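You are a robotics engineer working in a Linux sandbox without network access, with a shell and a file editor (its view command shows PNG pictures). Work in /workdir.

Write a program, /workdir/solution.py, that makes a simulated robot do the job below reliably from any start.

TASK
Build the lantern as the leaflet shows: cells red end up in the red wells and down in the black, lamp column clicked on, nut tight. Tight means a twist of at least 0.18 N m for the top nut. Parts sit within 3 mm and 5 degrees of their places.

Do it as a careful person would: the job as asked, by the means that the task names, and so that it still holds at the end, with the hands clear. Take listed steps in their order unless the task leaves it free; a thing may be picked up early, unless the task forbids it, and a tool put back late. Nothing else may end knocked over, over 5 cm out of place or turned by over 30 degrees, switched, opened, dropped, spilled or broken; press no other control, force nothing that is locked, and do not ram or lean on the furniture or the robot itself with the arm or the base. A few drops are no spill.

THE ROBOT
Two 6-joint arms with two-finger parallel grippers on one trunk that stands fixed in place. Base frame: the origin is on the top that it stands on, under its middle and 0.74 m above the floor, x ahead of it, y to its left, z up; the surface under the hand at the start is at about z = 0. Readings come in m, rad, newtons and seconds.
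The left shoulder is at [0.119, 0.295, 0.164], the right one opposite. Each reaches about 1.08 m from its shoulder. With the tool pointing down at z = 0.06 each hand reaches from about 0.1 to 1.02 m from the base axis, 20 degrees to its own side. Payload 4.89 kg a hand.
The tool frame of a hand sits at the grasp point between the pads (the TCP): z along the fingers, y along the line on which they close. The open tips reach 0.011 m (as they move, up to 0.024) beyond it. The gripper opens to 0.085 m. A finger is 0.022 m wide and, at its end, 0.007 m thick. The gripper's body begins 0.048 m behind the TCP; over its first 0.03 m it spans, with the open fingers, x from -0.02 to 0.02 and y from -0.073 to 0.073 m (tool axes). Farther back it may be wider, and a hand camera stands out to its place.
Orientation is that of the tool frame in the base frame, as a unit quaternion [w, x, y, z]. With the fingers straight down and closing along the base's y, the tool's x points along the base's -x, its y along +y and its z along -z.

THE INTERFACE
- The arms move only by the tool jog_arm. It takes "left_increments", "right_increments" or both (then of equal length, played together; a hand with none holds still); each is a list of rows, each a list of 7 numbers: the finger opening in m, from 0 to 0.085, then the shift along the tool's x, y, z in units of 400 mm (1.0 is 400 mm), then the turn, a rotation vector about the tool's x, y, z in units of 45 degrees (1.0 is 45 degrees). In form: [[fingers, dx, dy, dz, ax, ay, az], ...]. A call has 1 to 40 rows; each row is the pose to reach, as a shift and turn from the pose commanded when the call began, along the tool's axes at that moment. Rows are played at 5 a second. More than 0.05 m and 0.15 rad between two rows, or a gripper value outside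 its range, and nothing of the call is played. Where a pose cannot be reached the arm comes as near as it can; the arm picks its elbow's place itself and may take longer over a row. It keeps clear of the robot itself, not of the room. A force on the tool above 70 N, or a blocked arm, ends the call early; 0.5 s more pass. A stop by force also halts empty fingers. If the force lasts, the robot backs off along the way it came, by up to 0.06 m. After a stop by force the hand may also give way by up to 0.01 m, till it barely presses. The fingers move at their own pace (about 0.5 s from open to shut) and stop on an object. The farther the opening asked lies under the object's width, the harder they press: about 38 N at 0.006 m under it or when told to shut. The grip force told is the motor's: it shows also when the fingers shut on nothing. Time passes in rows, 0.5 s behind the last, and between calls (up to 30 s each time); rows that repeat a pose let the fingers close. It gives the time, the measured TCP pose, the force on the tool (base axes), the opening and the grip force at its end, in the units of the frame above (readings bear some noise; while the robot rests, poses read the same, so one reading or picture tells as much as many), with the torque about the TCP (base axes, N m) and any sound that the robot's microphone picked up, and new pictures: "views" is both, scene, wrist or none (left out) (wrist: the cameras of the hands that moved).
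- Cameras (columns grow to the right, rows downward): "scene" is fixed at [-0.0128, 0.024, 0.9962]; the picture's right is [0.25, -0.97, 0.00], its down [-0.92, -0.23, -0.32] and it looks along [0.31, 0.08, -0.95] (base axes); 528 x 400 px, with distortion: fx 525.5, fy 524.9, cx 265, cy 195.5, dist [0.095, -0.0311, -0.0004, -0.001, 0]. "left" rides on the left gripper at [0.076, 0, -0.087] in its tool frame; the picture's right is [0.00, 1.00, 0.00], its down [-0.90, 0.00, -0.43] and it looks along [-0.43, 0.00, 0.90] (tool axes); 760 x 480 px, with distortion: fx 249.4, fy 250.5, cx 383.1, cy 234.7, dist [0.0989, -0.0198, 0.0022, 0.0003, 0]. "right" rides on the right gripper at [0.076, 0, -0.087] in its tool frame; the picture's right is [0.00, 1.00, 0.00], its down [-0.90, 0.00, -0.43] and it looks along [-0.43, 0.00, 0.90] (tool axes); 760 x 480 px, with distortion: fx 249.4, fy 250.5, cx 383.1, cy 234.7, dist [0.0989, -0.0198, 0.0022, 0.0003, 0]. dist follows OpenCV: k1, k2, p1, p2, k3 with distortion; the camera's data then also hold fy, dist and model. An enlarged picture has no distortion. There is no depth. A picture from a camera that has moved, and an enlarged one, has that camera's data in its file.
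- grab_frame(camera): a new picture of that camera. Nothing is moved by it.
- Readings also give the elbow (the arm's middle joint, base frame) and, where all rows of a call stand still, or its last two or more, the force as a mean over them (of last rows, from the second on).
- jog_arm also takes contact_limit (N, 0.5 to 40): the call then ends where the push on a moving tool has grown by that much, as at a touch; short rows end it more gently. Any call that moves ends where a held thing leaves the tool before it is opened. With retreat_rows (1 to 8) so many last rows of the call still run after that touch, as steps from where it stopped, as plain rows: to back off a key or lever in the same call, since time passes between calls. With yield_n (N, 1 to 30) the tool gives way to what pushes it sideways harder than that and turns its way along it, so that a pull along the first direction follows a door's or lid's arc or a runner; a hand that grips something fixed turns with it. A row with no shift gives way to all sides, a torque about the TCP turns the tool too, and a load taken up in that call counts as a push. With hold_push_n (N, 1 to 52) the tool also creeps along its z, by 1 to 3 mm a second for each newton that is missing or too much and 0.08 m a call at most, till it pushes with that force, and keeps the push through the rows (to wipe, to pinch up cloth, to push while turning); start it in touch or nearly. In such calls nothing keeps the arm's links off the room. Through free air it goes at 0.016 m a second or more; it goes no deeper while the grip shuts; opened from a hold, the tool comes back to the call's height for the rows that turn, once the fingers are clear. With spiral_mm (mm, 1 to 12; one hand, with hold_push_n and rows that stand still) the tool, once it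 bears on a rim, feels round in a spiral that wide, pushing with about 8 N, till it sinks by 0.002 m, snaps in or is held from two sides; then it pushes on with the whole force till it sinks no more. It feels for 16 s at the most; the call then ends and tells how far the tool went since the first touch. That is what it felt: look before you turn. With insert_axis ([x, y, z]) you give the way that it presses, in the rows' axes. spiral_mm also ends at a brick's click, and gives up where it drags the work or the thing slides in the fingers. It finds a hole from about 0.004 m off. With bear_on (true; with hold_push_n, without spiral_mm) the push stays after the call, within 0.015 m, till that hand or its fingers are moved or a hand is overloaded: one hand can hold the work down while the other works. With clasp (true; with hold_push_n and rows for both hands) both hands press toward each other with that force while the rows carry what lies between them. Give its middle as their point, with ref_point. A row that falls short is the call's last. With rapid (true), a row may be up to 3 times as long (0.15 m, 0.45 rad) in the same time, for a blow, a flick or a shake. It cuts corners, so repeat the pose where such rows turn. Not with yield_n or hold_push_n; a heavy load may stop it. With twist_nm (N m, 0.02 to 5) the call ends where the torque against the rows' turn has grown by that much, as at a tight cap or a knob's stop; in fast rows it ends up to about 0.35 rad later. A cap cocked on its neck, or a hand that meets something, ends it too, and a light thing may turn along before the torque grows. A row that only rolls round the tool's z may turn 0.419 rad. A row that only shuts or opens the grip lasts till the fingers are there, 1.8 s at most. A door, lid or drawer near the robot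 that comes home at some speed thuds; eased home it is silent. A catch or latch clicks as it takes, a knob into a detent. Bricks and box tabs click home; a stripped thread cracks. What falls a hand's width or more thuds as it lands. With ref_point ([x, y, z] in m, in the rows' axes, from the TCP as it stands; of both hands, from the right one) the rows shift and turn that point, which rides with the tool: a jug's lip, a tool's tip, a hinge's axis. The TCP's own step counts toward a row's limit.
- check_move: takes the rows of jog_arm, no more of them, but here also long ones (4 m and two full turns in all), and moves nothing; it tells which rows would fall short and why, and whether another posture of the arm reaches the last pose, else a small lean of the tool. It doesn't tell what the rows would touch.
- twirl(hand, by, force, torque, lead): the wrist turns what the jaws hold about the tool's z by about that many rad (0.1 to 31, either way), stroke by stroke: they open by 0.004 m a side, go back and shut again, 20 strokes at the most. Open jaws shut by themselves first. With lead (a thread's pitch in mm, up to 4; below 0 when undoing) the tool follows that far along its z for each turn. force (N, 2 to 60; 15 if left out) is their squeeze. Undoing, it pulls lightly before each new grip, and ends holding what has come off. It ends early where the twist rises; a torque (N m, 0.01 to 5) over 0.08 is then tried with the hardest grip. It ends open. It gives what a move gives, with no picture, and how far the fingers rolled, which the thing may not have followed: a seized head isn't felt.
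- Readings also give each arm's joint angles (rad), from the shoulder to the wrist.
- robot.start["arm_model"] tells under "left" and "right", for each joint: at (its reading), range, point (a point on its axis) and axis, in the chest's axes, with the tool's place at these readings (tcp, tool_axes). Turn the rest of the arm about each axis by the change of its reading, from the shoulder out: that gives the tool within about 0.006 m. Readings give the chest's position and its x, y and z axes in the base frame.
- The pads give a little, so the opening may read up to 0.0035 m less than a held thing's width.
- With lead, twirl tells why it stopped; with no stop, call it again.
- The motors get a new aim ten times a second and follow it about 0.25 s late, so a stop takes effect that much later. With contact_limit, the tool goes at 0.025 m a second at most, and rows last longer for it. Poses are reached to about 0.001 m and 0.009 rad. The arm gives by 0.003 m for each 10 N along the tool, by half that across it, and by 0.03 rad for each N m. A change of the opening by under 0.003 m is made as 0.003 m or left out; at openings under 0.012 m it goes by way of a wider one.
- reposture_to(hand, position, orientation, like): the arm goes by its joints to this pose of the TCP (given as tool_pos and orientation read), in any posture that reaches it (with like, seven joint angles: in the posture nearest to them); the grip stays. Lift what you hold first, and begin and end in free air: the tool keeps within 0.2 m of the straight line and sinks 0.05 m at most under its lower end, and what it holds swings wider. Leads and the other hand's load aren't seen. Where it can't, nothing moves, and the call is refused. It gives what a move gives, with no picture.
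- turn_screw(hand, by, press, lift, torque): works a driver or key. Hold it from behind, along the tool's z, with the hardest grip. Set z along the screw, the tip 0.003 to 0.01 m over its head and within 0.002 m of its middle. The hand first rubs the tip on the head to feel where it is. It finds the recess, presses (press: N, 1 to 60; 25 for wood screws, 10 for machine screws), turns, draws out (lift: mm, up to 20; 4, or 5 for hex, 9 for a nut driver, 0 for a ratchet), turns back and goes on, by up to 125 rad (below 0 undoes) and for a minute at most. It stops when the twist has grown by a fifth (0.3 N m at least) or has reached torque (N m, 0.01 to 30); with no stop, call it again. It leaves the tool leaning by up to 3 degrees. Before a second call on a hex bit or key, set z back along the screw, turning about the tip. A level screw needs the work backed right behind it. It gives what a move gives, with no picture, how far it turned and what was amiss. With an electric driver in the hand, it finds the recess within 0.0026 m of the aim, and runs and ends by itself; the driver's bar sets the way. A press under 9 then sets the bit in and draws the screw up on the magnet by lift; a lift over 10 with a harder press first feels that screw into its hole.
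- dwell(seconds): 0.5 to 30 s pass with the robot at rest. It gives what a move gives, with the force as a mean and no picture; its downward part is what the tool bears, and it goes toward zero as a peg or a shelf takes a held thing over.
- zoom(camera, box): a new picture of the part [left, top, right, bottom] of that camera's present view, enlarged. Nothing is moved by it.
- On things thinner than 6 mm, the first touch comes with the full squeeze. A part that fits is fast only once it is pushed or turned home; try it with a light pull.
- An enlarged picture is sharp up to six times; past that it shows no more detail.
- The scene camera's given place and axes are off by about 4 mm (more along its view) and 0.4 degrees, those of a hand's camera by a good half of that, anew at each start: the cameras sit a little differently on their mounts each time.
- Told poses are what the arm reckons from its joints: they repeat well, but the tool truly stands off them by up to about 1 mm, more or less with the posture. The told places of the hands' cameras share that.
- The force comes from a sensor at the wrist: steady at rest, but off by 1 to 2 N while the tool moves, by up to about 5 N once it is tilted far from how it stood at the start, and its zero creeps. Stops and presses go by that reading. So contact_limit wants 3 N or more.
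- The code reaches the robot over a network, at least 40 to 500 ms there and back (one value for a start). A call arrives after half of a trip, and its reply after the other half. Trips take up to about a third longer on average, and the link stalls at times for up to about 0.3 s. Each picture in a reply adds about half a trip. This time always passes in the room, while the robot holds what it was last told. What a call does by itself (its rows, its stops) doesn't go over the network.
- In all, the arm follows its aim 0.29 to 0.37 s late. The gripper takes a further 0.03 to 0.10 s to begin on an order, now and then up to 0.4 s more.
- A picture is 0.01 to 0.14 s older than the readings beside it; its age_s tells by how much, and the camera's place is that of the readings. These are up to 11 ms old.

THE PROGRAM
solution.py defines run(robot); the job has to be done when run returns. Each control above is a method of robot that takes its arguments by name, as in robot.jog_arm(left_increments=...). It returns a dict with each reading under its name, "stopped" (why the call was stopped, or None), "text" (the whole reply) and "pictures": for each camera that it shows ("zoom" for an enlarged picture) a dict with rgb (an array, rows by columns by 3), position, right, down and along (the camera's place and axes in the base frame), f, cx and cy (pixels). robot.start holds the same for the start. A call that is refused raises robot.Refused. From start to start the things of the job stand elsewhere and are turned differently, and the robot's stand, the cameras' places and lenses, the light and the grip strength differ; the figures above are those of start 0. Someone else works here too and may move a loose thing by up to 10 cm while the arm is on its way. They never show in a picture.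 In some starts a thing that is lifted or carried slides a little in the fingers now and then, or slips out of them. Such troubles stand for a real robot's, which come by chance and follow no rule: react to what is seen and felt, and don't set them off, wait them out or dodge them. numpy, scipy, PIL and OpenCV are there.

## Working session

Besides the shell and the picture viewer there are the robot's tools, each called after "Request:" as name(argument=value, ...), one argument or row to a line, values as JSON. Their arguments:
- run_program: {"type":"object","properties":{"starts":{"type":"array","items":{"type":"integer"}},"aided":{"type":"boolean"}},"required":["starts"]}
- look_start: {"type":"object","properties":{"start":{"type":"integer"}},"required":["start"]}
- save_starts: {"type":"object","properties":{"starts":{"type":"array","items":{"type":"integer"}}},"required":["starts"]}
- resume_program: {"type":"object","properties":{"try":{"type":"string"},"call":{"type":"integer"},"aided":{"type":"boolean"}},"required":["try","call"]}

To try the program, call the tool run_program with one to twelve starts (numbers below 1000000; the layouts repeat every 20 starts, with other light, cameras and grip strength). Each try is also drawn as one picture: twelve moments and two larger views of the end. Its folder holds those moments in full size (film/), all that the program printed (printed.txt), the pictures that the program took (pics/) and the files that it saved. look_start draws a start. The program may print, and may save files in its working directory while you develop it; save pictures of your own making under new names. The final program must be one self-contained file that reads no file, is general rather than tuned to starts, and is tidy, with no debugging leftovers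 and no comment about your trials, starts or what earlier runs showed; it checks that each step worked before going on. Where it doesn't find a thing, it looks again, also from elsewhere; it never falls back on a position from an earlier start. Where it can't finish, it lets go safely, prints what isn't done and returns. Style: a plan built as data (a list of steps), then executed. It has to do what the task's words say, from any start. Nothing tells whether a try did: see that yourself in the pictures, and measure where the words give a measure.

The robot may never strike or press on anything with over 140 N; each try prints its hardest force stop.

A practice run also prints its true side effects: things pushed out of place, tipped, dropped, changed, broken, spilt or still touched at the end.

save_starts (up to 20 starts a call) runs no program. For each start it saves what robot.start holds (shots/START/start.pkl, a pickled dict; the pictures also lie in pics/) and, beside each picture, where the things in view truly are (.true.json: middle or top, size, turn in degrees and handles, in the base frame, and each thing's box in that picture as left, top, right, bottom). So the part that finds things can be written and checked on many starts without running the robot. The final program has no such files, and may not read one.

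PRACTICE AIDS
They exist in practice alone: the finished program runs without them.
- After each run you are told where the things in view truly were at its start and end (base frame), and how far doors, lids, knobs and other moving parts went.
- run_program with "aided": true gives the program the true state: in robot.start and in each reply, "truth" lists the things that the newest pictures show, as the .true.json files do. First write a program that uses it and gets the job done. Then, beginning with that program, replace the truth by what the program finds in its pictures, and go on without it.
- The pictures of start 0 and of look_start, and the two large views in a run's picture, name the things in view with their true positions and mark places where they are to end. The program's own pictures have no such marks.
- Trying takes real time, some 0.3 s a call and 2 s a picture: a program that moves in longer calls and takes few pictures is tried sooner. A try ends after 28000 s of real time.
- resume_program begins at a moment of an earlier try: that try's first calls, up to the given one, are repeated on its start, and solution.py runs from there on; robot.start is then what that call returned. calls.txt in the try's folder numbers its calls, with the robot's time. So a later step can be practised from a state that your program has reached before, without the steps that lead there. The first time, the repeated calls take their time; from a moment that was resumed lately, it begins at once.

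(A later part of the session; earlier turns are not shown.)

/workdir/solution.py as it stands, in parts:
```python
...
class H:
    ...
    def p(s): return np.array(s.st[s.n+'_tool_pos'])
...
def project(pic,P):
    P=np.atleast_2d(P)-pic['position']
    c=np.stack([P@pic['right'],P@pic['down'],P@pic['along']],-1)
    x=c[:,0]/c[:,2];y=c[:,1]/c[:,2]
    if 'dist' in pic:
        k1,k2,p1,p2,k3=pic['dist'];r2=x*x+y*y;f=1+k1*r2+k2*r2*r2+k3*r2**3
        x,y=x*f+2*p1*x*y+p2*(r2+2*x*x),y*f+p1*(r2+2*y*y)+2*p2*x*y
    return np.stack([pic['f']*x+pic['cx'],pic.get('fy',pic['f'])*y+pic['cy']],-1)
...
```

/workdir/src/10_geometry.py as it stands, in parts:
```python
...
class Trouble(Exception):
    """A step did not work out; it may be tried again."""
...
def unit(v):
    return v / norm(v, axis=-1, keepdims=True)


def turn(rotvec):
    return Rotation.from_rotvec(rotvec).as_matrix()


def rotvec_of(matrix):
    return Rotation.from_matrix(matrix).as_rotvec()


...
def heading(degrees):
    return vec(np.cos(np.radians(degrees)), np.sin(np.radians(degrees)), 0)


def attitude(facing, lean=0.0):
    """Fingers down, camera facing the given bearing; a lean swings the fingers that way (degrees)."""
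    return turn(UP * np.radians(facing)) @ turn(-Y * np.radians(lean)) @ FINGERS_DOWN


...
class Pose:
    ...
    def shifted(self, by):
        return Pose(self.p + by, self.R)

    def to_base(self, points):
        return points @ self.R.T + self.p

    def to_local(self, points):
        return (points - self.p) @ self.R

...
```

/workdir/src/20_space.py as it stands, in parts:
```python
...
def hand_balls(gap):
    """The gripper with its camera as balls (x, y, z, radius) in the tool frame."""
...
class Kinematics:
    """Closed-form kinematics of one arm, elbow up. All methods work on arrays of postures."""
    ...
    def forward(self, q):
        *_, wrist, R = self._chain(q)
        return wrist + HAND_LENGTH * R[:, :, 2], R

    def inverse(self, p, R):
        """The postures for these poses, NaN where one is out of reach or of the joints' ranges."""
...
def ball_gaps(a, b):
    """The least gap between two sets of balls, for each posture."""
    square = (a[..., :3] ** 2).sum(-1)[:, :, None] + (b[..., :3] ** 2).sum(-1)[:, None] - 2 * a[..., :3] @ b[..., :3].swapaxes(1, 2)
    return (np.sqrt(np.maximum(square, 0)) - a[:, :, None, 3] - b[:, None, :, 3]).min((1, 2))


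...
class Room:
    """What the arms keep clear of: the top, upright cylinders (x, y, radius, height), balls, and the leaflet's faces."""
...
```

```bash
cd /workdir
cat > src/30_vision.py <<'E'
# ---------------------------------------------------------------- seeing: outlines of round parts fitted to pictures

RED, WHITE, LIGHT = range(3)
CUES = np.array([[1, -1, 0], [0, 0, 1], [0, 1, 0]], np.float32)


@dataclass(frozen=True)
class Ring:
    """A circular edge (mm). sign: the cue is higher inside (1), outside (-1) or on either side (0)."""
    radius: float
    height: float
    cue: int
    sign: int
    arc: str = "all"
    centre: tuple = (0, 0)

    def sample(self, eye, count):
        bearing, half = facing_arc(self.radius, eye[:2] - self.centre)
        middle, span = {"all": (bearing, np.pi), "near": (bearing, half), "far": (bearing + np.pi, np.pi - half)}[self.arc]
        count = int(round(count * span / np.pi))
        angles = middle + span * (2 * (np.arange(count) + 0.5) / max(count, 1) - 1)
        out = np.stack([np.cos(angles), np.sin(angles), 0 * angles], 1)
        return vec(*self.centre, self.height) + self.radius * out, out, np.cross(UP, out)


@dataclass(frozen=True)
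class Wall:
    """The two straight sides of a cylinder (mm) as they stand against the background."""
    radius: float
    low: float
    high: float
    cue: int
    sign: int

    def sample(self, eye, count):
        bearing, half = facing_arc(self.radius, eye[:2])
        seen_length = (self.high - self.low) * self.radius * np.tan(half) / norm(eye - self.high * UP)
        count = int(round(count * min(0.5, seen_length / (2 * np.pi * self.radius))))
        angles = np.repeat([bearing - half, bearing + half], count)
        out = np.stack([np.cos(angles), np.sin(angles), 0 * angles], 1)
        heights = np.tile(np.linspace(self.low, self.high, count), 2)
        return self.radius * out + heights[:, None] * UP, out, 0 * out + UP


def facing_arc(radius, eye):
    """Bearing and half angle of the side of an upright cylinder that faces the eye."""
    return np.arctan2(eye[1], eye[0]), np.arccos(min(1.0, radius / max(norm(eye), 1e-6)))


@dataclass
class Outline:
    """Points along the visible edges of a thing, with their normals in the picture."""
    points: np.ndarray
    normals: np.ndarray
    cues: np.ndarray
    signs: np.ndarray

    def only(self, chosen):
        return Outline(self.points[chosen], self.normals[chosen], self.cues[chosen], self.signs[chosen])


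@dataclass
class Sighting:
    """A fitted pose, and the share of the visible outline that lies on edges in the picture."""
    pose: Pose
    share: float
    marks: tuple = None


class View:
    """An enlarged picture with its camera. screens are balls that may hide things."""

    def __init__(self, picture, mount, screens):
        u, _, v = np.linalg.svd(np.stack([picture["right"], picture["down"], picture["along"]], 1))
        self.told = Pose(vec(*picture["position"]), u @ v)
        self.camera = self.mounted(mount)
        self.f, self.centre = picture["f"], vec(picture["cx"], picture["cy"])
        self.rgb = picture["rgb"]
        self.size = vec(*self.rgb.shape[1::-1])
        self.cues = cv2.GaussianBlur(self.rgb.astype(np.float32) @ CUES.T, (0, 0), 1.0)
        self.screens = screens

    def mounted(self, mount):
        return Pose(self.told.to_base(mount[:3]), self.told.R @ turn(mount[3:]))

    def project(self, points, camera=None):
        local = (camera or self.camera).to_local(points)
        return local[..., :2] / np.maximum(local[..., 2:], 1e-3) * self.f + self.centre

    def scale(self, point):
        """Pixels to the metre at this point."""
        return self.f / max(self.camera.to_local(point)[2], 0.02)

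    def shows(self, points):
        pixels, rays = self.project(points), points - self.camera.p
        inside = ((pixels > 3) & (pixels < self.size - 4)).all(-1)
        offsets = self.screens[:, :3] - self.camera.p
        along = np.clip(unit(rays) @ offsets.T, 0, norm(rays, axis=1)[:, None])
        hidden = (offsets ** 2).sum(1) - 2 * along * (unit(rays) @ offsets.T) + along ** 2 < self.screens[:, 3] ** 2
        return inside & ~hidden.any(1)

    def read(self, pixels, cues, image=None):
        """Each point's own cue at an array (rows, points, 2) of pixels."""
        values = cv2.remap(self.cues if image is None else image, pixels.astype(np.float32), None, cv2.INTER_LINEAR,
                           borderMode=cv2.BORDER_REPLICATE)
        return values[:, np.arange(len(cues)), cues]

    def outline(self, edges, pose, count):
        eye = pose.to_local(self.camera.p) * 1000
        samples = [edge.sample(eye, count) for edge in edges]
        points, out, along = (np.concatenate(column) / 1000 for column in zip(*samples))
        counts = [len(sample[0]) for sample in samples]
        pixels = self.project(pose.to_base(points))
        tangent = self.project(pose.to_base(points + 0.1 * along)) - pixels
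        normals = unit(tangent[:, ::-1] * [1, -1] + 1e-9)
        normals *= np.sign(((self.project(pose.to_base(points + 0.1 * out)) - pixels) * normals).sum(1))[:, None]
        whole = Outline(points, normals, np.repeat([e.cue for e in edges], counts), np.repeat([e.sign for e in edges], counts))
        return whole.only(self.shows(pose.to_base(points))), len(points)

    def search(self, edges, poses, shifts, grain):
        """Tries every pose with every shift. Gives (score, pose) with the best shift of each pose, best first."""
        found = []
        probe = max(1.5, 0.8 * grain * self.scale(poses[len(poses) // 2].p))
        smooth = cv2.GaussianBlur(self.cues, (0, 0), 0.4 * probe)
        for pose in poses:
            outline, total = self.outline(edges, pose, 24)
            outline = outline.only(outline.signs != 0)
            if len(outline.points) < 0.3 * total:
                continue
            pixels = self.project((pose.to_base(outline.points) + shifts[:, None]).astype(np.float32))
            inner, outer = (self.read(pixels + s * probe * outline.normals, outline.cues, smooth) for s in (-1, 1))
            contrast = (inner - outer) * outline.signs
            scores = (contrast / (abs(contrast) + 8)).sum(1) / (0.75 * len(outline.points) + 0.25 * total)
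            found.append((float(scores.max()), pose.shifted(shifts[scores.argmax()])))
        return sorted(found, key=lambda item: -item[0])

    def marks(self, edges, pose, reach):
        """Looks for the edges within reach (pixels) of the outline. Gives the outline, where they are, and how many were sought."""
        outline, total = self.outline(edges, pose, 72)
        sought = max(len(outline.points), 0.3 * total)
        if not len(outline.points):
            return outline, np.zeros((0, 2)), sought
        pixels = self.project(pose.to_base(outline.points))
        steps = np.arange(-np.ceil(reach) - 1, np.ceil(reach) + 1.1, 0.5)
        values = self.read(pixels + steps[:, None, None] * outline.normals, outline.cues)
        slope = values[:-4] - values[4:]
        slope = np.where(outline.signs == 0, abs(slope), slope * outline.signs)
        offsets = steps[2:-2]
        peak = (slope * np.exp(-0.5 * (offsets / reach) ** 2)[:, None]).argmax(0)
        peak = np.clip(peak, 1, len(offsets) - 2)
        before, top, after = (slope[peak + k, np.arange(len(peak))] for k in (-1, 0, 1))
        fine = offsets[peak] + 0.5 * np.clip(0.5 * (before - after) / np.minimum(before - 2 * top + after, -1e-3), -1, 1)
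        clear = top > 3.5
        return outline.only(clear), (pixels + fine[:, None] * outline.normals)[clear], sought

    def misfit(self, outline, marks, pose, camera=None):
        return ((self.project(pose.to_base(outline.points), camera) - marks) * outline.normals).sum(1)

    def fit(self, edges, pose, slack, expected=None):
        """Fits the outline from a pose that is about 1.5 mm off at most.

        slack tells how far the thing may be from the expected pose: along, then about, the axes of that pose.
        """
        expected, scale = expected or pose, self.scale(pose.p)
        pivot = vec(0, 0, max(getattr(edge, "height", 0) for edge in edges) / 1000)

        def posed(x):
            R = expected.R @ turn(x[3:])
            return Pose(expected.to_base(pivot + x[:3]) - R @ pivot, R)

        x = np.r_[expected.to_local(pose.to_base(pivot)) - pivot, rotvec_of(expected.R.T @ pose.R)]
        for reach in (0.002, 0.0012, 0.0008, 0.0006):
            reach = max(2.5, reach * scale)
            outline, marks, sought = self.marks(edges, posed(x), reach)
            if len(marks) < 12:
                return Sighting(pose, 0.0)
            soft = reach / 4
            x = least_squares(lambda y: np.r_[soften(self.misfit(outline, marks, posed(y)) / soft) * 0.3, y / slack],
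                              x, x_scale=[1e-3] * 3 + [1e-2] * 3, max_nfev=12).x
        near = abs(self.misfit(outline, marks, posed(x))) < max(1.0, 0.0003 * scale)
        return Sighting(posed(x), near.sum() / sought, (outline.only(near), marks[near]))


def soften(errors):
    """Errors whose squares grow only slowly beyond 1, so that stray edges count little."""
    return np.sign(errors) * np.sqrt(np.log1p(errors ** 2))


def grid(axes, reach, grain):
    """Shifts along the given axes, up to reach either way."""
    steps = np.arange(-round(reach / grain), round(reach / grain) + 1) * grain
    return np.array(list(itertools.product(steps, repeat=len(axes)))) @ np.array(axes)


E
cat > src/40_arm.py <<'E'
# ---------------------------------------------------------------- one arm: moving, gripping, looking

CAMERA_PLACE = vec(0.076, 0, -0.087)
CAMERA_AXES = np.array([[0, -0.903, -0.43], [1, 0, 0], [0, -0.43, 0.903]])
PARKED = vec(0.35, -0.2, 0.95, 0.75, np.pi / 2, 0.35)
TRAVEL_MARGIN = 0.012


class Lost(Trouble):
    """The hand no longer holds its load."""


class Arm:
    def __init__(self, bench, name):
        self.bench, self.robot, self.name = bench, bench.robot, name
        start = self.robot.start
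        self.kinematics = Kinematics(start["arm_model"][name], start["chest position"])
        self.lens = start["pictures"][name]
        self.mount = np.zeros(6)
        self.level = 0.0
        self.opening = WIDE_OPEN
        self.load = None
        self.grasp = None
        self.parked = False
        self.take_readings(start)

    def take_readings(self, reply):
        w, x, y, z = reply[self.name + "_orientation"]
        self.pose = Pose(vec(*reply[self.name + "_tool_pos"]), Rotation.from_quat([x, y, z, w]).as_matrix())
        self.posture = vec(*reply[self.name + "_joint angles"])[JOINTS]
        self.gap = reply[self.name + "_finger_gap"]
        self.force = vec(*reply[self.name + "_contact_force"])
        self.torque = vec(*reply[self.name + "_torque"])
        if self.load:
            self.load.pose = Pose(self.pose.to_base(self.grasp.p), self.pose.R @ self.grasp.R)
        return reply

    # ---- where the arm can go

    def hand(self):
        """Balls in the tool frame that cover the hand and its load."""
        balls = hand_balls(self.gap)
        return np.vstack([balls, self.load.part.balls(self.grasp)]) if self.load else balls

    def body(self):
        return np.concatenate(self.kinematics.balls(self.posture[None], self.hand()), 1)[0]

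    def solve(self, poses):
        return self.kinematics.inverse(np.array([pose.p for pose in poses]), np.array([pose.R for pose in poses]))

    def clearance(self, postures, room, hand=None):
        """The arm's least distance from the room and from itself in each posture; -1 where there is no posture."""
        gaps, real = np.full(len(postures), -1.0), ~np.isnan(postures).any(1)
        if real.any():
            trunk, forearm, end = self.kinematics.balls(postures[real], self.hand() if hand is None else hand)
            moving = np.concatenate([trunk[:, 3:], forearm, end], 1)
            gaps[real] = np.min([room.gaps(moving), ball_gaps(end, trunk), ball_gaps(end[:, 9:], forearm)], 0)
        return gaps

    def ease(self, postures):
        """How far the postures are from the joints' limits (rad); -1 where there is no posture."""
        limits = self.kinematics.limits
        return np.nan_to_num(np.minimum(postures - limits[:, 0], limits[:, 1] - postures).min(1), nan=-1)

    def stretch(self, a, b, straight):
        """Closely spaced postures from a to b: in step by the joints, or with the tool on a straight line."""
        (start, end), _ = self.kinematics.forward(np.array([a, b]))
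        share = np.linspace(0, 1, 2 + int(max(norm(end - start) / 0.008, abs(b - a).max() / 0.03)))[:, None]
        postures = a + share * (b - a)
        if straight:
            postures = self.kinematics.inverse(start + share * (end - start), self.kinematics.forward(postures)[1])
        return postures if abs(np.diff(postures, axis=0)).max() < 0.15 else None

    def detours(self, goal):
        """Lists of poses to go by, the lowest and shortest first."""
        yield []
        here = self.pose
        for height in max(here.p[2], goal.p[2]) + vec(0, 0.03, 0.06, 0.1, 0.15, 0.22):
            above = [Pose(vec(*pose.p[:2], height), pose.R) for pose in (here, goal)]
            yield above
            yield above[:1]
            yield above[1:]
        chance = np.random.default_rng(0)
        for _ in range(250):
            ends = [pose.shifted(chance.uniform(0, 0.15) * unit(UP - chance.uniform(0, 3) * pose.R[:, 2])) for pose in (here, goal)]
            middle = Pose(chance.uniform([0.25, -0.4, 0.22], [0.5, 0.4, 0.5]), attitude(chance.uniform(-180, 180)))
            yield [via for via in (ends[0], middle, ends[1]) if chance.random() < 0.75]

    def route(self, goal):
        room = self.bench.room(self)
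        last = self.solve([goal])
        least = min(TRAVEL_MARGIN, self.clearance(np.vstack([self.posture, last]), room).min() - 0.001)
        if np.isnan(last).any() or self.clearance(last, room)[0] < 0:
            raise Trouble(f"the {self.name} arm has no room where it should go")
        for vias in self.detours(goal):
            stops = np.vstack([self.posture, self.solve(vias + [goal])])
            if self.clearance(stops, room).min() < least:
                continue
            legs = []
            for a, b in zip(stops, stops[1:]):
                ways = (self.stretch(a, b, straight) for straight in (True, False))
                legs.append(next((w for w in ways if w is not None and self.clearance(w, room).min() >= least), None))
                if legs[-1] is None:
                    break
            else:
                return [[Pose(p, R) for p, R in zip(*self.kinematics.forward(leg[1:]))] for leg in legs]
        raise Trouble(f"the {self.name} arm finds no free way")

    # ---- moving

    def jog(self, poses, **options):
        rows = [[self.opening, *(self.pose.to_local(pose.p) / 0.4), *(rotvec_of(self.pose.R.T @ pose.R) / (np.pi / 4))]
                for pose in poses]
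        reply = self.robot.jog_arm(**{self.name + "_increments": np.array(rows).tolist()}, **options)
        self.take_readings(reply)
        if self.load and self.gap < self.load.part.width - 0.006:
            self.bench.mislay(self)
            raise Lost(f"the {self.name} hand lost its load")
        return reply

    def follow(self, legs):
        """Goes along legs of closely spaced poses, in rows as long as suits the load."""
        stride, swing = (0.026, 0.10) if self.load else (0.044, 0.13)
        rows = [self.pose]
        for leg in legs:
            for pose, following in zip(leg, leg[1:]):
                if norm(following.p - rows[-1].p) > stride or norm(rotvec_of(rows[-1].R.T @ following.R)) > swing:
                    rows.append(pose)
            rows += [leg[-1]] * (1 if leg is legs[-1] else 2)
        rows = rows[1:]
        while rows:
            count = 1
            while count < min(40, len(rows)) and norm(rotvec_of(self.pose.R.T @ rows[count].R)) < 2.9:
                count += 1
            reply = self.jog(rows[:count])
            if reply["stopped"] or norm(self.pose.p - rows[count - 1].p) > 0.005:
                raise Trouble(f"the {self.name} arm was held up on its way: {reply['stopped']}")
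            rows = rows[count:]

    def travel(self, goal):
        self.parked = False
        legs = self.route(goal)
        self.follow(legs)

    def park(self):
        if not self.parked:
            (p,), (R,) = self.kinematics.forward(PARKED[None])
            self.travel(Pose(p, R))
            self.parked = True

    def line(self, goal, stride=0.025, **options):
        """Goes straight to a pose close by. Tells whether it got there without being stopped."""
        start, spin = self.pose, rotvec_of(goal.R @ self.pose.R.T)
        count = int(np.clip(np.ceil(max(norm(goal.p - start.p) / stride, norm(spin) / 0.08)), 1, 40))
        rows = [Pose(start.p + share * (goal.p - start.p), turn(share * spin) @ start.R) for share in np.arange(1, count + 1) / count]
        self.reply = self.jog(rows, **options)
        return not self.reply["stopped"]

    def settle(self, goal, within=0.00025):
        """Works off the play in the joints by small corrections."""
        for _ in range(5):
            if norm((goal.p - self.pose.p) * [1, 1, 0.4]) < within and norm(rotvec_of(goal.R @ self.pose.R.T)) < 0.005:
                return
            if not self.line(goal):
                raise Trouble(f"the {self.name} hand met something")

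    def set_fingers(self, opening):
        self.opening = float(np.clip(opening, 0, WIDE_OPEN))
        self.jog([self.pose] * 2)

    # ---- looking

    def look(self, point, radius):
        """An enlarged picture that holds the ball of this radius round the point."""
        lens, size = self.lens, vec(*self.lens["rgb"].shape[1::-1])
        corners = (self.pose.to_local(point + radius * np.vstack([np.eye(3), -np.eye(3)])) - CAMERA_PLACE) @ CAMERA_AXES
        flat = corners[:, :2] / np.maximum(corners[:, 2:], 0.02)
        square = np.minimum((flat ** 2).sum(1, keepdims=True), 3)
        pixels = flat * (1 + lens["dist"][0] * square + lens["dist"][1] * square ** 2) * lens["f"] + [lens["cx"], lens["cy"]]
        low, high = pixels.min(0), pixels.max(0)
        half = size / 2 * np.clip(((high - low) / size).max(), 1 / 6, 0.99)
        middle = np.clip((low + high) / 2, half, size - half)
        reply = self.robot.zoom(camera=self.name, box=[*(middle - half).tolist(), *(middle + half).tolist()])
        own = hand_balls(self.gap)[4:]
        return View(reply["pictures"]["zoom"], self.mount, np.c_[self.pose.to_base(own[:, :3]), own[:, 3]])


def viewpoint(target, facing, lean, distance, slope):
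    """The tool pose whose camera sees the target from this distance, along a line this many degrees off the vertical."""
    R = attitude(facing, lean)
    sight = np.sin(np.radians(slope)) * heading(facing) - np.cos(np.radians(slope)) * UP
    return Pose(target - distance * sight - R @ CAMERA_PLACE, R)


E
cat > dev/e4.py <<'E'
import pickle,time,builtins
LOG=open('log.txt','w')
def print(*a): builtins.print(*a,file=LOG,flush=True)
np.set_printoptions(precision=4,suppress=True,linewidth=200)
class Bench:
    def __init__(s,robot):
        s.robot=robot; s.arms=[Arm(s,n) for n in('left','right')]
        s.T=robot.start['truth']
        s.base=[t for t in s.T if t['name']=='lantern base']
    def room(s,arm):
        other=[a for a in s.arms if a is not arm][0]
        return Room(np.array([[0.3,0,0.5,0.19]]),np.vstack([MAST,other.body()]),np.zeros((0,4)))
def run(robot):
    b=Bench(robot);D=[]
    def keep(tag,a,v):
        D.append(dict(tag=tag,hand=a.name,pose=(a.pose.p,a.pose.R),gap=a.gap,screens=v.screens,pic=dict(rgb=v.rgb,position=v.told.p,right=v.told.R[:,0],down=v.told.R[:,1],along=v.told.R[:,2],f=v.f,cx=v.centre[0],cy=v.centre[1])))
    for a in b.arms: a.line(a.pose.shifted(UP*(0.38-a.pose.p[2])),0.04)
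    for a in sorted(b.arms,key=lambda a:-abs(a.pose.p[1])):
        t=time.time();a.park();print(a.name,a.pose.p,a.posture,time.time()-t)
    T={}
    for a in b.arms:
        s=-a.kinematics.side
        keep('survey',a,a.look(vec(0.31,s*0.2,0.03),0.22))
        keep('wide',a,a.look(vec(0.40,s*0.05,0.03),0.36))
        for t in robot.grab_frame(camera=a.name)['truth']: T[(t['name'],tuple(t['centre']))]=t
    T=list(T.values())
    base=vec(*[t for t in T if t['name']=='lantern base'][0]['centre'][:2],0.036)
    for a in b.arms:
        s=a.kinematics.side
        for f,l,d,sl in [(0,-20,0.31,-5),(s*90,20,0.31,25),(s*160,0,0.3,5),(-s*80,10,0.3,15),(0,0,0.42,20)]:
            try:
                t=time.time();a.travel(viewpoint(base,f,l,d,sl));keep('base',a,a.look(base,0.065));print(a.name,f,time.time()-t)
            except Trouble as e: print(a.name,f,e)
        a.park()
    pickle.dump((D,T),open('D.pkl','wb'))
E
cat src/[1-4]*.py dev/e4.py > solution.py
```

```text
(no output)
```

Request:
run_program(
  starts=[0,2,4,9,14,18],
  aided=true,
)

```text
start 0: the program crashed; ended at 3 s after 2 calls; force stops 0; side effects: none; picture: runs/007_start0/film.png
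truly, at the start (base frame, m): lantern base middle [0.258, 0.071, 0.091], turned -7.0 degrees; lantern cell middle [0.21, 0.335, 0.031], turned 180.0 degrees; lantern cell middle [0.21, 0.275, 0.031], turned 180.0 degrees; lantern cell middle [0.27, 0.335, 0.031], turned 180.0 degrees; lantern cell middle [0.27, 0.275, 0.031], turned 180.0 degrees; cell cover middle [0.237, -0.092, 0.032], turned 180.0 degrees; reflector cone middle [0.24, 0.22, 0.014], turned 180.0 degrees; lantern globe middle [0.235, -0.215, 0.044], turned 180.0 degrees; lantern hood middle [0.361, -0.13, 0.022], turned 180.0 degrees; lamp column middle [0.33, 0.335, 0.026], turned 180.0 degrees; top nut middle [0.33, 0.235, 0.014], turned 180.0 degrees; blue shorts middle [0.371, 0.591, 0.034], its own corners (two of the hem, then the upper outer ends) [[0.382, 0.637, 0.001], [0.252, 0.628, 0.001], [0.253, 0.523, 0.005], [0.401, 0.498, 0.002]], the middle of its top edge [0.295, 0.571, 0.001], 18% lying open; lantern leaflet middle [0.579, 0.132, 0.133], turned -82.0 degrees; cell tray middle [0.27, 0.28, 0.007], turned -90.0 degrees; globe tray middle [0.295, -0.15, 0.007], turned -90.0 degrees
truly, at the end (base frame, m): lantern base middle [0.258, 0.071, 0.091], turned -7.0 degrees; lantern cell middle [0.21, 0.335, 0.031], turned 180.0 degrees; lantern cell middle [0.21, 0.275, 0.031], turned 180.0 degrees; lantern cell middle [0.27, 0.335, 0.031], turned 180.0 degrees; lantern cell middle [0.27, 0.275, 0.031], turned 180.0 degrees; cell cover middle [0.237, -0.092, 0.032], turned 180.0 degrees; reflector cone middle [0.24, 0.22, 0.014], turned 180.0 degrees; lantern globe middle [0.235, -0.215, 0.044], turned 180.0 degrees; lantern hood middle [0.361, -0.13, 0.022], turned 180.0 degrees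; lamp column middle [0.33, 0.335, 0.026], turned 180.0 degrees; top nut middle [0.33, 0.235, 0.014], turned 180.0 degrees; lantern leaflet middle [0.579, 0.132, 0.133], turned -82.0 degrees; blue shorts middle [0.371, 0.591, 0.034], its own corners (two of the hem, then the upper outer ends) [[0.382, 0.637, 0.001], [0.252, 0.628, 0.001], [0.253, 0.523, 0.005], [0.401, 0.498, 0.002]], the middle of its top edge [0.295, 0.571, 0.001], 18% lying open; globe tray middle [0.295, -0.15, 0.007], turned -90.0 degrees; cell tray middle [0.27, 0.28, 0.007], turned -90.0 degrees
Traceback (most recent call last):
  File "solution.py", line 610, in run
    t=time.time();a.park();print(a.name,a.pose.p,a.posture,time.time()-t)
                  ~~~~~~^^
  File "solution.py", line 545, in park
    self.travel(Pose(p, R))
    ~~~~~~~~~~~^^^^^^^^^^^^
  File "solution.py", line 539, in travel
    legs = self.route(goal)
  File "solution.py", line 491, in route
    raise Trouble(f"the {self.name} arm has no room where it should go")
<run_path>.Trouble: the left arm has no room where it should go

start 2: the program crashed; ended at 3 s after 2 calls; force stops 0; side effects: none; picture: runs/007_start2/film.png
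truly, at the start (base frame, m): lantern base middle [0.263, -0.005, 0.091], turned -160.0 degrees; lantern cell middle [0.16, 0.235, 0.031], turned 180.0 degrees; lantern cell middle [0.16, 0.175, 0.031], turned 180.0 degrees; lantern cell middle [0.22, 0.235, 0.031], turned 180.0 degrees; lantern cell middle [0.22, 0.175, 0.031], turned 180.0 degrees; cell cover middle [0.187, -0.192, 0.032], turned -180.0 degrees; reflector cone middle [0.19, 0.12, 0.014], turned 180.0 degrees; lantern globe middle [0.186, -0.315, 0.044], turned -180.0 degrees; lantern hood middle [0.311, -0.229, 0.022], turned -180.0 degrees; lamp column middle [0.28, 0.235, 0.026], turned 180.0 degrees; top nut middle [0.28, 0.135, 0.014], turned 180.0 degrees; lantern leaflet middle [0.514, -0.01, 0.133], turned -85.0 degrees; blue shorts middle [0.321, 0.491, 0.034], its own corners (two of the hem, then the upper outer ends) [[0.331, 0.537, 0.001], [0.202, 0.528, 0.001], [0.203, 0.423, 0.005], [0.351, 0.398, 0.002]], the middle of its top edge [0.245, 0.471, 0.001], 18% lying open
truly, at the end (base frame, m): lantern base middle [0.263, -0.005, 0.091], turned -160.0 degrees; lantern cell middle [0.16, 0.235, 0.031], turned 180.0 degrees; lantern cell middle [0.16, 0.175, 0.031], turned 180.0 degrees; lantern cell middle [0.22, 0.235, 0.031], turned 180.0 degrees; lantern cell middle [0.22, 0.175, 0.031], turned 180.0 degrees; cell cover middle [0.187, -0.192, 0.032], turned -180.0 degrees; reflector cone middle [0.19, 0.12, 0.014], turned 180.0 degrees; lantern globe middle [0.186, -0.315, 0.044], turned -180.0 degrees; lantern hood middle [0.311, -0.229, 0.022], turned -180.0 degrees; lamp column middle [0.28, 0.235, 0.026], turned 180.0 degrees; top nut middle [0.28, 0.135, 0.014], turned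 180.0 degrees; lantern leaflet middle [0.514, -0.01, 0.133], turned -85.0 degrees; blue shorts middle [0.321, 0.491, 0.034], its own corners (two of the hem, then the upper outer ends) [[0.331, 0.537, 0.001], [0.202, 0.528, 0.001], [0.203, 0.423, 0.005], [0.351, 0.398, 0.002]], the middle of its top edge [0.245, 0.471, 0.001], 18% lying open
Traceback (most recent call last):
  File "solution.py", line 610, in run
    t=time.time();a.park();print(a.name,a.pose.p,a.posture,time.time()-t)
                  ~~~~~~^^
  File "solution.py", line 545, in park
    self.travel(Pose(p, R))
    ~~~~~~~~~~~^^^^^^^^^^^^
  File "solution.py", line 539, in travel
    legs = self.route(goal)
  File "solution.py", line 491, in route
    raise Trouble(f"the {self.name} arm has no room where it should go")
<run_path>.Trouble: the left arm has no room where it should go

start 4: the program crashed; ended at 3 s after 2 calls; force stops 0; side effects: none; picture: runs/007_start4/film.png
truly, at the start (base frame, m): lantern base middle [0.217, -0.054, 0.091], turned -17.0 degrees; lantern cell middle [0.21, 0.185, 0.031], turned 180.0 degrees; lantern cell middle [0.21, 0.125, 0.031], turned 180.0 degrees; lantern cell middle [0.27, 0.185, 0.031], turned 180.0 degrees; lantern cell middle [0.27, 0.125, 0.031], turned 180.0 degrees; cell cover middle [0.237, -0.242, 0.032], turned 180.0 degrees; reflector cone middle [0.24, 0.07, 0.014], turned 180.0 degrees; lantern globe middle [0.235, -0.365, 0.044], turned 180.0 degrees; lantern hood middle [0.361, -0.28, 0.022], turned 180.0 degrees; lamp column middle [0.33, 0.185, 0.026], turned 180.0 degrees; top nut middle [0.33, 0.085, 0.014], turned 180.0 degrees; lantern leaflet middle [0.579, -0.126, 0.133], turned -92.0 degrees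; blue shorts middle [0.371, 0.441, 0.034], its own corners (two of the hem, then the upper outer ends) [[0.381, 0.487, 0.001], [0.252, 0.478, 0.001], [0.253, 0.373, 0.005], [0.401, 0.348, 0.002]], the middle of its top edge [0.295, 0.421, 0.001], 18% lying open; cell tray middle [0.27, 0.13, 0.007], turned -90.0 degrees
truly, at the end (base frame, m): lantern base middle [0.217, -0.054, 0.091], turned -17.0 degrees; lantern cell middle [0.21, 0.185, 0.031], turned 180.0 degrees; lantern cell middle [0.21, 0.125, 0.031], turned 180.0 degrees; lantern cell middle [0.27, 0.185, 0.031], turned 180.0 degrees; lantern cell middle [0.27, 0.125, 0.031], turned 180.0 degrees; cell cover middle [0.237, -0.242, 0.032], turned 180.0 degrees; reflector cone middle [0.24, 0.07, 0.014], turned 180.0 degrees; lantern globe middle [0.235, -0.365, 0.044], turned 180.0 degrees; lantern hood middle [0.361, -0.28, 0.022], turned 180.0 degrees; lamp column middle [0.33, 0.185, 0.026], turned 180.0 degrees; top nut middle [0.33, 0.085, 0.014], turned 180.0 degrees; lantern leaflet middle [0.579, -0.126, 0.133], turned -92.0 degrees
Traceback (most recent call last):
  File "solution.py", line 610, in run
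    t=time.time();a.park();print(a.name,a.pose.p,a.posture,time.time()-t)
                  ~~~~~~^^
  File "solution.py", line 545, in park
    self.travel(Pose(p, R))
    ~~~~~~~~~~~^^^^^^^^^^^^
  File "solution.py", line 539, in travel
    legs = self.route(goal)
  File "solution.py", line 491, in route
    raise Trouble(f"the {self.name} arm has no room where it should go")
<run_path>.Trouble: the right arm has no room where it should go

start 9: the program crashed; ended at 3 s after 2 calls; force stops 0; side effects: none; picture: runs/007_start9/film.png
truly, at the start (base frame, m): lantern base middle [0.185, -0.069, 0.091], turned -104.0 degrees; lantern cell middle [0.21, 0.185, 0.031], turned 180.0 degrees; lantern cell middle [0.21, 0.125, 0.031], turned 180.0 degrees; lantern cell middle [0.27, 0.185, 0.031], turned 180.0 degrees; lantern cell middle [0.27, 0.125, 0.031], turned 180.0 degrees; cell cover middle [0.237, -0.242, 0.032], turned 180.0 degrees; reflector cone middle [0.24, 0.07, 0.014], turned 180.0 degrees; lantern globe middle [0.235, -0.365, 0.044], turned 180.0 degrees; lantern hood middle [0.361, -0.28, 0.022], turned 180.0 degrees; lamp column middle [0.33, 0.185, 0.026], turned 180.0 degrees; top nut middle [0.33, 0.085, 0.014], turned 180.0 degrees; lantern leaflet middle [0.575, -0.038, 0.133], turned -95.0 degrees; cell tray middle [0.27, 0.13, 0.007], turned -90.0 degrees; globe tray middle [0.295, -0.3, 0.007], turned -90.0 degrees; blue shorts middle [0.371, 0.441, 0.034], its own corners (two of the hem, then the upper outer ends) [[0.381, 0.487, 0.001], [0.252, 0.478, 0.001], [0.253, 0.373, 0.005], [0.401, 0.348, 0.002]], the middle of its top edge [0.295, 0.421, 0.001], 18% lying open
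truly, at the end (base frame, m): lantern base middle [0.185, -0.069, 0.091], turned -104.0 degrees; lantern cell middle [0.21, 0.185, 0.031], turned 180.0 degrees; lantern cell middle [0.21, 0.125, 0.031], turned 180.0 degrees; lantern cell middle [0.27, 0.185, 0.031], turned 180.0 degrees; lantern cell middle [0.27, 0.125, 0.031], turned 180.0 degrees; cell cover middle [0.237, -0.242, 0.032], turned 180.0 degrees; reflector cone middle [0.24, 0.07, 0.014], turned 180.0 degrees; lantern globe middle [0.235, -0.365, 0.044], turned 180.0 degrees; lantern hood middle [0.361, -0.28, 0.022], turned 180.0 degrees; lamp column middle [0.33, 0.185, 0.026], turned 180.0 degrees; top nut middle [0.33, 0.085, 0.014], turned 180.0 degrees; lantern leaflet middle [0.575, -0.038, 0.133], turned -95.0 degrees
Traceback (most recent call last):
  File "solution.py", line 610, in run
    t=time.time();a.park();print(a.name,a.pose.p,a.posture,time.time()-t)
                  ~~~~~~^^
  File "solution.py", line 545, in park
    self.travel(Pose(p, R))
    ~~~~~~~~~~~^^^^^^^^^^^^
  File "solution.py", line 539, in travel
    legs = self.route(goal)
  File "solution.py", line 491, in route
    raise Trouble(f"the {self.name} arm has no room where it should go")
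<run_path>.Trouble: the right arm has no room where it should go

start 14: the program crashed; ended at 3 s after 2 calls; force stops 0; side effects: none; picture: runs/007_start14/film.png
truly, at the start (base frame, m): lantern base middle [0.317, 0.127, 0.091], turned -168.0 degrees; lantern cell middle [0.26, 0.385, 0.031], turned 180.0 degrees; lantern cell middle [0.26, 0.325, 0.031], turned 180.0 degrees; lantern cell middle [0.32, 0.385, 0.031], turned 180.0 degrees; lantern cell middle [0.32, 0.325, 0.031], turned 180.0 degrees; cell cover middle [0.278, -0.04, 0.032], turned -179.0 degrees; reflector cone middle [0.29, 0.27, 0.014], turned 180.0 degrees; lantern globe middle [0.278, -0.164, 0.044], turned -179.0 degrees; lantern hood middle [0.403, -0.077, 0.022], turned -179.0 degrees; lamp column middle [0.38, 0.385, 0.026], turned 180.0 degrees; top nut middle [0.38, 0.285, 0.014], turned 180.0 degrees; lantern leaflet middle [0.621, 0.089, 0.133], turned -87.0 degrees; globe tray middle [0.337, -0.098, 0.007], turned -89.0 degrees; blue shorts middle [0.421, 0.641, 0.034], its own corners (two of the hem, then the upper outer ends) [[0.432, 0.687, 0.001], [0.302, 0.678, 0.001], [0.303, 0.573, 0.005], [0.451, 0.548, 0.002]], the middle of its top edge [0.345, 0.621, 0.001], 18% lying open; cell tray middle [0.32, 0.33, 0.007], turned -90.0 degrees
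truly, at the end (base frame, m): lantern base middle [0.317, 0.127, 0.091], turned -168.0 degrees; lantern cell middle [0.26, 0.385, 0.031], turned 180.0 degrees; lantern cell middle [0.26, 0.325, 0.031], turned 180.0 degrees; lantern cell middle [0.32, 0.385, 0.031], turned 180.0 degrees; lantern cell middle [0.32, 0.325, 0.031], turned 180.0 degrees; cell cover middle [0.278, -0.04, 0.032], turned -179.0 degrees; reflector cone middle [0.29, 0.27, 0.014], turned 180.0 degrees; lantern globe middle [0.278, -0.164, 0.044], turned -179.0 degrees; lantern hood middle [0.403, -0.077, 0.022], turned -179.0 degrees; lamp column middle [0.38, 0.385, 0.026], turned 180.0 degrees; top nut middle [0.38, 0.285, 0.014], turned 180.0 degrees; lantern leaflet middle [0.621, 0.089, 0.133], turned -87.0 degrees; blue shorts middle [0.421, 0.641, 0.034], its own corners (two of the hem, then the upper outer ends) [[0.432, 0.687, 0.001], [0.302, 0.678, 0.001], [0.303, 0.573, 0.005], [0.451, 0.548, 0.002]], the middle of its top edge [0.345, 0.621, 0.001], 18% lying open; cell tray middle [0.32, 0.33, 0.007], turned -90.0 degrees; globe tray middle [0.337, -0.098, 0.007], turned -89.0 degrees
Traceback (most recent call last):
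  File "solution.py", line 610, in run
    t=time.time();a.park();print(a.name,a.pose.p,a.posture,time.time()-t)
                  ~~~~~~^^
  File "solution.py", line 545, in park
    self.travel(Pose(p, R))
    ~~~~~~~~~~~^^^^^^^^^^^^
  File "solution.py", line 539, in travel
    legs = self.route(goal)
  File "solution.py", line 491, in route
    raise Trouble(f"the {self.name} arm has no room where it should go")
<run_path>.Trouble: the left arm has no room where it should go

start 18: the program crashed; ended at 3 s after 2 calls; force stops 0; side effects: none; picture: runs/007_start18/film.png
truly, at the start (base frame, m): lantern base middle [0.292, -0.028, 0.091], turned 177.0 degrees; lantern cell middle [0.21, 0.235, 0.031], turned 180.0 degrees; lantern cell middle [0.21, 0.175, 0.031], turned 180.0 degrees; lantern cell middle [0.27, 0.235, 0.031], turned 180.0 degrees; lantern cell middle [0.27, 0.175, 0.031], turned 180.0 degrees; cell cover middle [0.237, -0.192, 0.032], turned 180.0 degrees; reflector cone middle [0.24, 0.12, 0.014], turned 180.0 degrees; lantern globe middle [0.235, -0.315, 0.044], turned 180.0 degrees; lantern hood middle [0.361, -0.23, 0.022], turned 180.0 degrees; lamp column middle [0.33, 0.235, 0.026], turned 180.0 degrees; top nut middle [0.33, 0.135, 0.014], turned 180.0 degrees; lantern leaflet middle [0.556, -0.112, 0.133], turned -96.0 degrees; blue shorts middle [0.371, 0.491, 0.034], its own corners (two of the hem, then the upper outer ends) [[0.381, 0.537, 0.001], [0.252, 0.528, 0.001], [0.253, 0.423, 0.005], [0.401, 0.398, 0.002]], the middle of its top edge [0.295, 0.471, 0.001], 18% lying open; cell tray middle [0.27, 0.18, 0.007], turned -90.0 degrees; globe tray middle [0.295, -0.25, 0.007], turned -90.0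 degrees
truly, at the end (base frame, m): lantern base middle [0.292, -0.028, 0.091], turned 177.0 degrees; lantern cell middle [0.21, 0.235, 0.031], turned 180.0 degrees; lantern cell middle [0.21, 0.175, 0.031], turned 180.0 degrees; lantern cell middle [0.27, 0.235, 0.031], turned 180.0 degrees; lantern cell middle [0.27, 0.175, 0.031], turned 180.0 degrees; cell cover middle [0.237, -0.192, 0.032], turned 180.0 degrees; reflector cone middle [0.24, 0.12, 0.014], turned 180.0 degrees; lantern globe middle [0.235, -0.315, 0.044], turned 180.0 degrees; lantern hood middle [0.361, -0.23, 0.022], turned 180.0 degrees; lamp column middle [0.33, 0.235, 0.026], turned 180.0 degrees; top nut middle [0.33, 0.135, 0.014], turned 180.0 degrees; lantern leaflet middle [0.556, -0.112, 0.133], turned -96.0 degrees; blue shorts middle [0.371, 0.491, 0.034], its own corners (two of the hem, then the upper outer ends) [[0.381, 0.537, 0.001], [0.252, 0.528, 0.001], [0.253, 0.423, 0.005], [0.401, 0.398, 0.002]], the middle of its top edge [0.295, 0.471, 0.001], 18% lying open; cell tray middle [0.27, 0.18, 0.007], turned -90.0 degrees
Traceback (most recent call last):
  File "solution.py", line 610, in run
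    t=time.time();a.park();print(a.name,a.pose.p,a.posture,time.time()-t)
                  ~~~~~~^^
  File "solution.py", line 545, in park
    self.travel(Pose(p, R))
    ~~~~~~~~~~~^^^^^^^^^^^^
  File "solution.py", line 539, in travel
    legs = self.route(goal)
  File "solution.py", line 491, in route
    raise Trouble(f"the {self.name} arm has no room where it should go")
<run_path>.Trouble: the left arm has no room where it should go
```

```bash
cd /workdir; ls runs; cat runs/007*/log.txt; grep -h 'arm' runs/00[89]*/log.txt runs/01*/log.txt
```

```text
002_start12
003_start15
004_start15
005_start15
006_start15
007_start0
007_start14
007_start18
007_start2
007_start4
007_start9grep: runs/00[89]*/log.txt: No such file or directory
grep: runs/01*/log.txt: No such file or directory
```

```bash
cd /workdir; cat > dev/fake.py <<'E'
import pickle,json,numpy as np
from scipy.spatial.transform import Rotation as Ro
def truth_of(s):
    T={}
    for c in ['scene','left','right']:
        for t in json.load(open(f'/workdir/shots/{s}/pics/000_{c}.true.json'))['things']: T[(t['name'],tuple(t['centre']))]=t
    return list(T.values())
class Fake:
    Refused=type('Refused',(Exception,),{})
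    def __init__(s,n,G):
        s.start=pickle.load(open(f'/workdir/shots/{n}/start.pkl','rb'));s.start['truth']=truth_of(n);s.st=dict(s.start);s.G=G;s.rows=0;s.calls=0
        s.K={h:G['Kinematics'](s.start['arm_model'][h],s.start['chest position']) for h in('left','right')}
    def pose(s,h):
        q=s.st[h+'_orientation'];return np.array(s.st[h+'_tool_pos']),Ro.from_quat([*q[1:],q[0]]).as_matrix()
    def jog_arm(s,**k):
        s.calls+=1
        for h in('left','right'):
            rows=k.get(h+'_increments')
            if rows is None: continue
            assert 1<=len(rows)<=40; s.rows+=len(rows)
            p,R=s.pose(h);lp,lR=p,R
            for r in rows:
                np_=p+R@np.array(r[1:4])*0.4;nR=R@Ro.from_rotvec(np.array(r[4:])*np.pi/4).as_matrix()
                assert np.linalg.norm(np_-lp)<0.05 and Ro.from_matrix(lR.T@nR).magnitude()<0.15,(np.linalg.norm(np_-lp),Ro.from_matrix(lR.T@nR).magnitude())
                lp,lR=np_,nR
            q=s.K[h].inverse(lp[None],lR[None])[0];assert not np.isnan(q).any()
            x=Ro.from_matrix(lR).as_quat()
            s.st=dict(s.st,**{h+'_tool_pos':list(lp),h+'_orientation':[x[3],*x[:3]],h+'_joint angles':[q[0],q[1],0,*q[2:]],h+'_finger_gap':rows[-1][0]},stopped=None)
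        return s.st
    def zoom(s,camera,box):
        assert 0<=box[0]<box[2]<=760 and 0<=box[1]<box[3]<=480,box
        p,R=s.pose(camera);A=R@s.G['CAMERA_AXES'];z=760/(box[2]-box[0])
        return dict(pictures=dict(zoom=dict(rgb=np.zeros((480,760,3),np.uint8),position=p+R@s.G['CAMERA_PLACE'],right=A[:,0],down=A[:,1],along=A[:,2],f=249.4*z,cx=(383-box[0])*z,cy=(235-box[1])*z)))
    def grab_frame(s,camera): return dict(truth=s.start['truth'])
if __name__=='__main__':
    import sys,runpy,os
    os.makedirs('/tmp/fk',exist_ok=True);os.chdir('/tmp/fk')
    for n in map(int,sys.argv[1:]):
        G=runpy.run_path('/workdir/solution.py');f=Fake(n,G);G['run'](f);print(n,f.calls,f.rows,[l for l in open('log.txt') if 'arm' in l])
E
sed -i 's/np.array(\[\[0.3,0,0.5,0.19\]\])/np.array([[0.3,0,0.2,0.19],[0.6,0.1,0.1,0.27],[0.6,-0.1,0.1,0.27]])/' dev/e4.py; cat src/[1-4]*.py dev/e4.py > solution.py; python3 dev/fake.py 0 2 4 9 14 18; cat /tmp/fk/log.txt
```

```text
0 18 219 []
2 18 219 []
4 18 222 []
9 18 219 []
14 17 209 ['right 0 the right arm has no room where it should go\n']
18 18 213 []
left [0.2798 0.1973 0.6254] [ 0.35   -0.2     0.95    0.75    1.5708  0.35  ] 0.007330179214477539
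right [ 0.2798 -0.1971  0.6254] [ 0.35   -0.2     0.95    0.75    1.5708  0.35  ] 0.007409811019897461
left 0 0.012144327163696289
left -90.0 0.012511491775512695
left -160.0 0.010410070419311523
left 80.0 0.024152040481567383
left 0 0.011870861053466797
right 0 0.011520147323608398
right 90.0 0.012602567672729492
right 160.0 0.010406494140625
right -80.0 0.024762868881225586
right 0 0.011600732803344727
```

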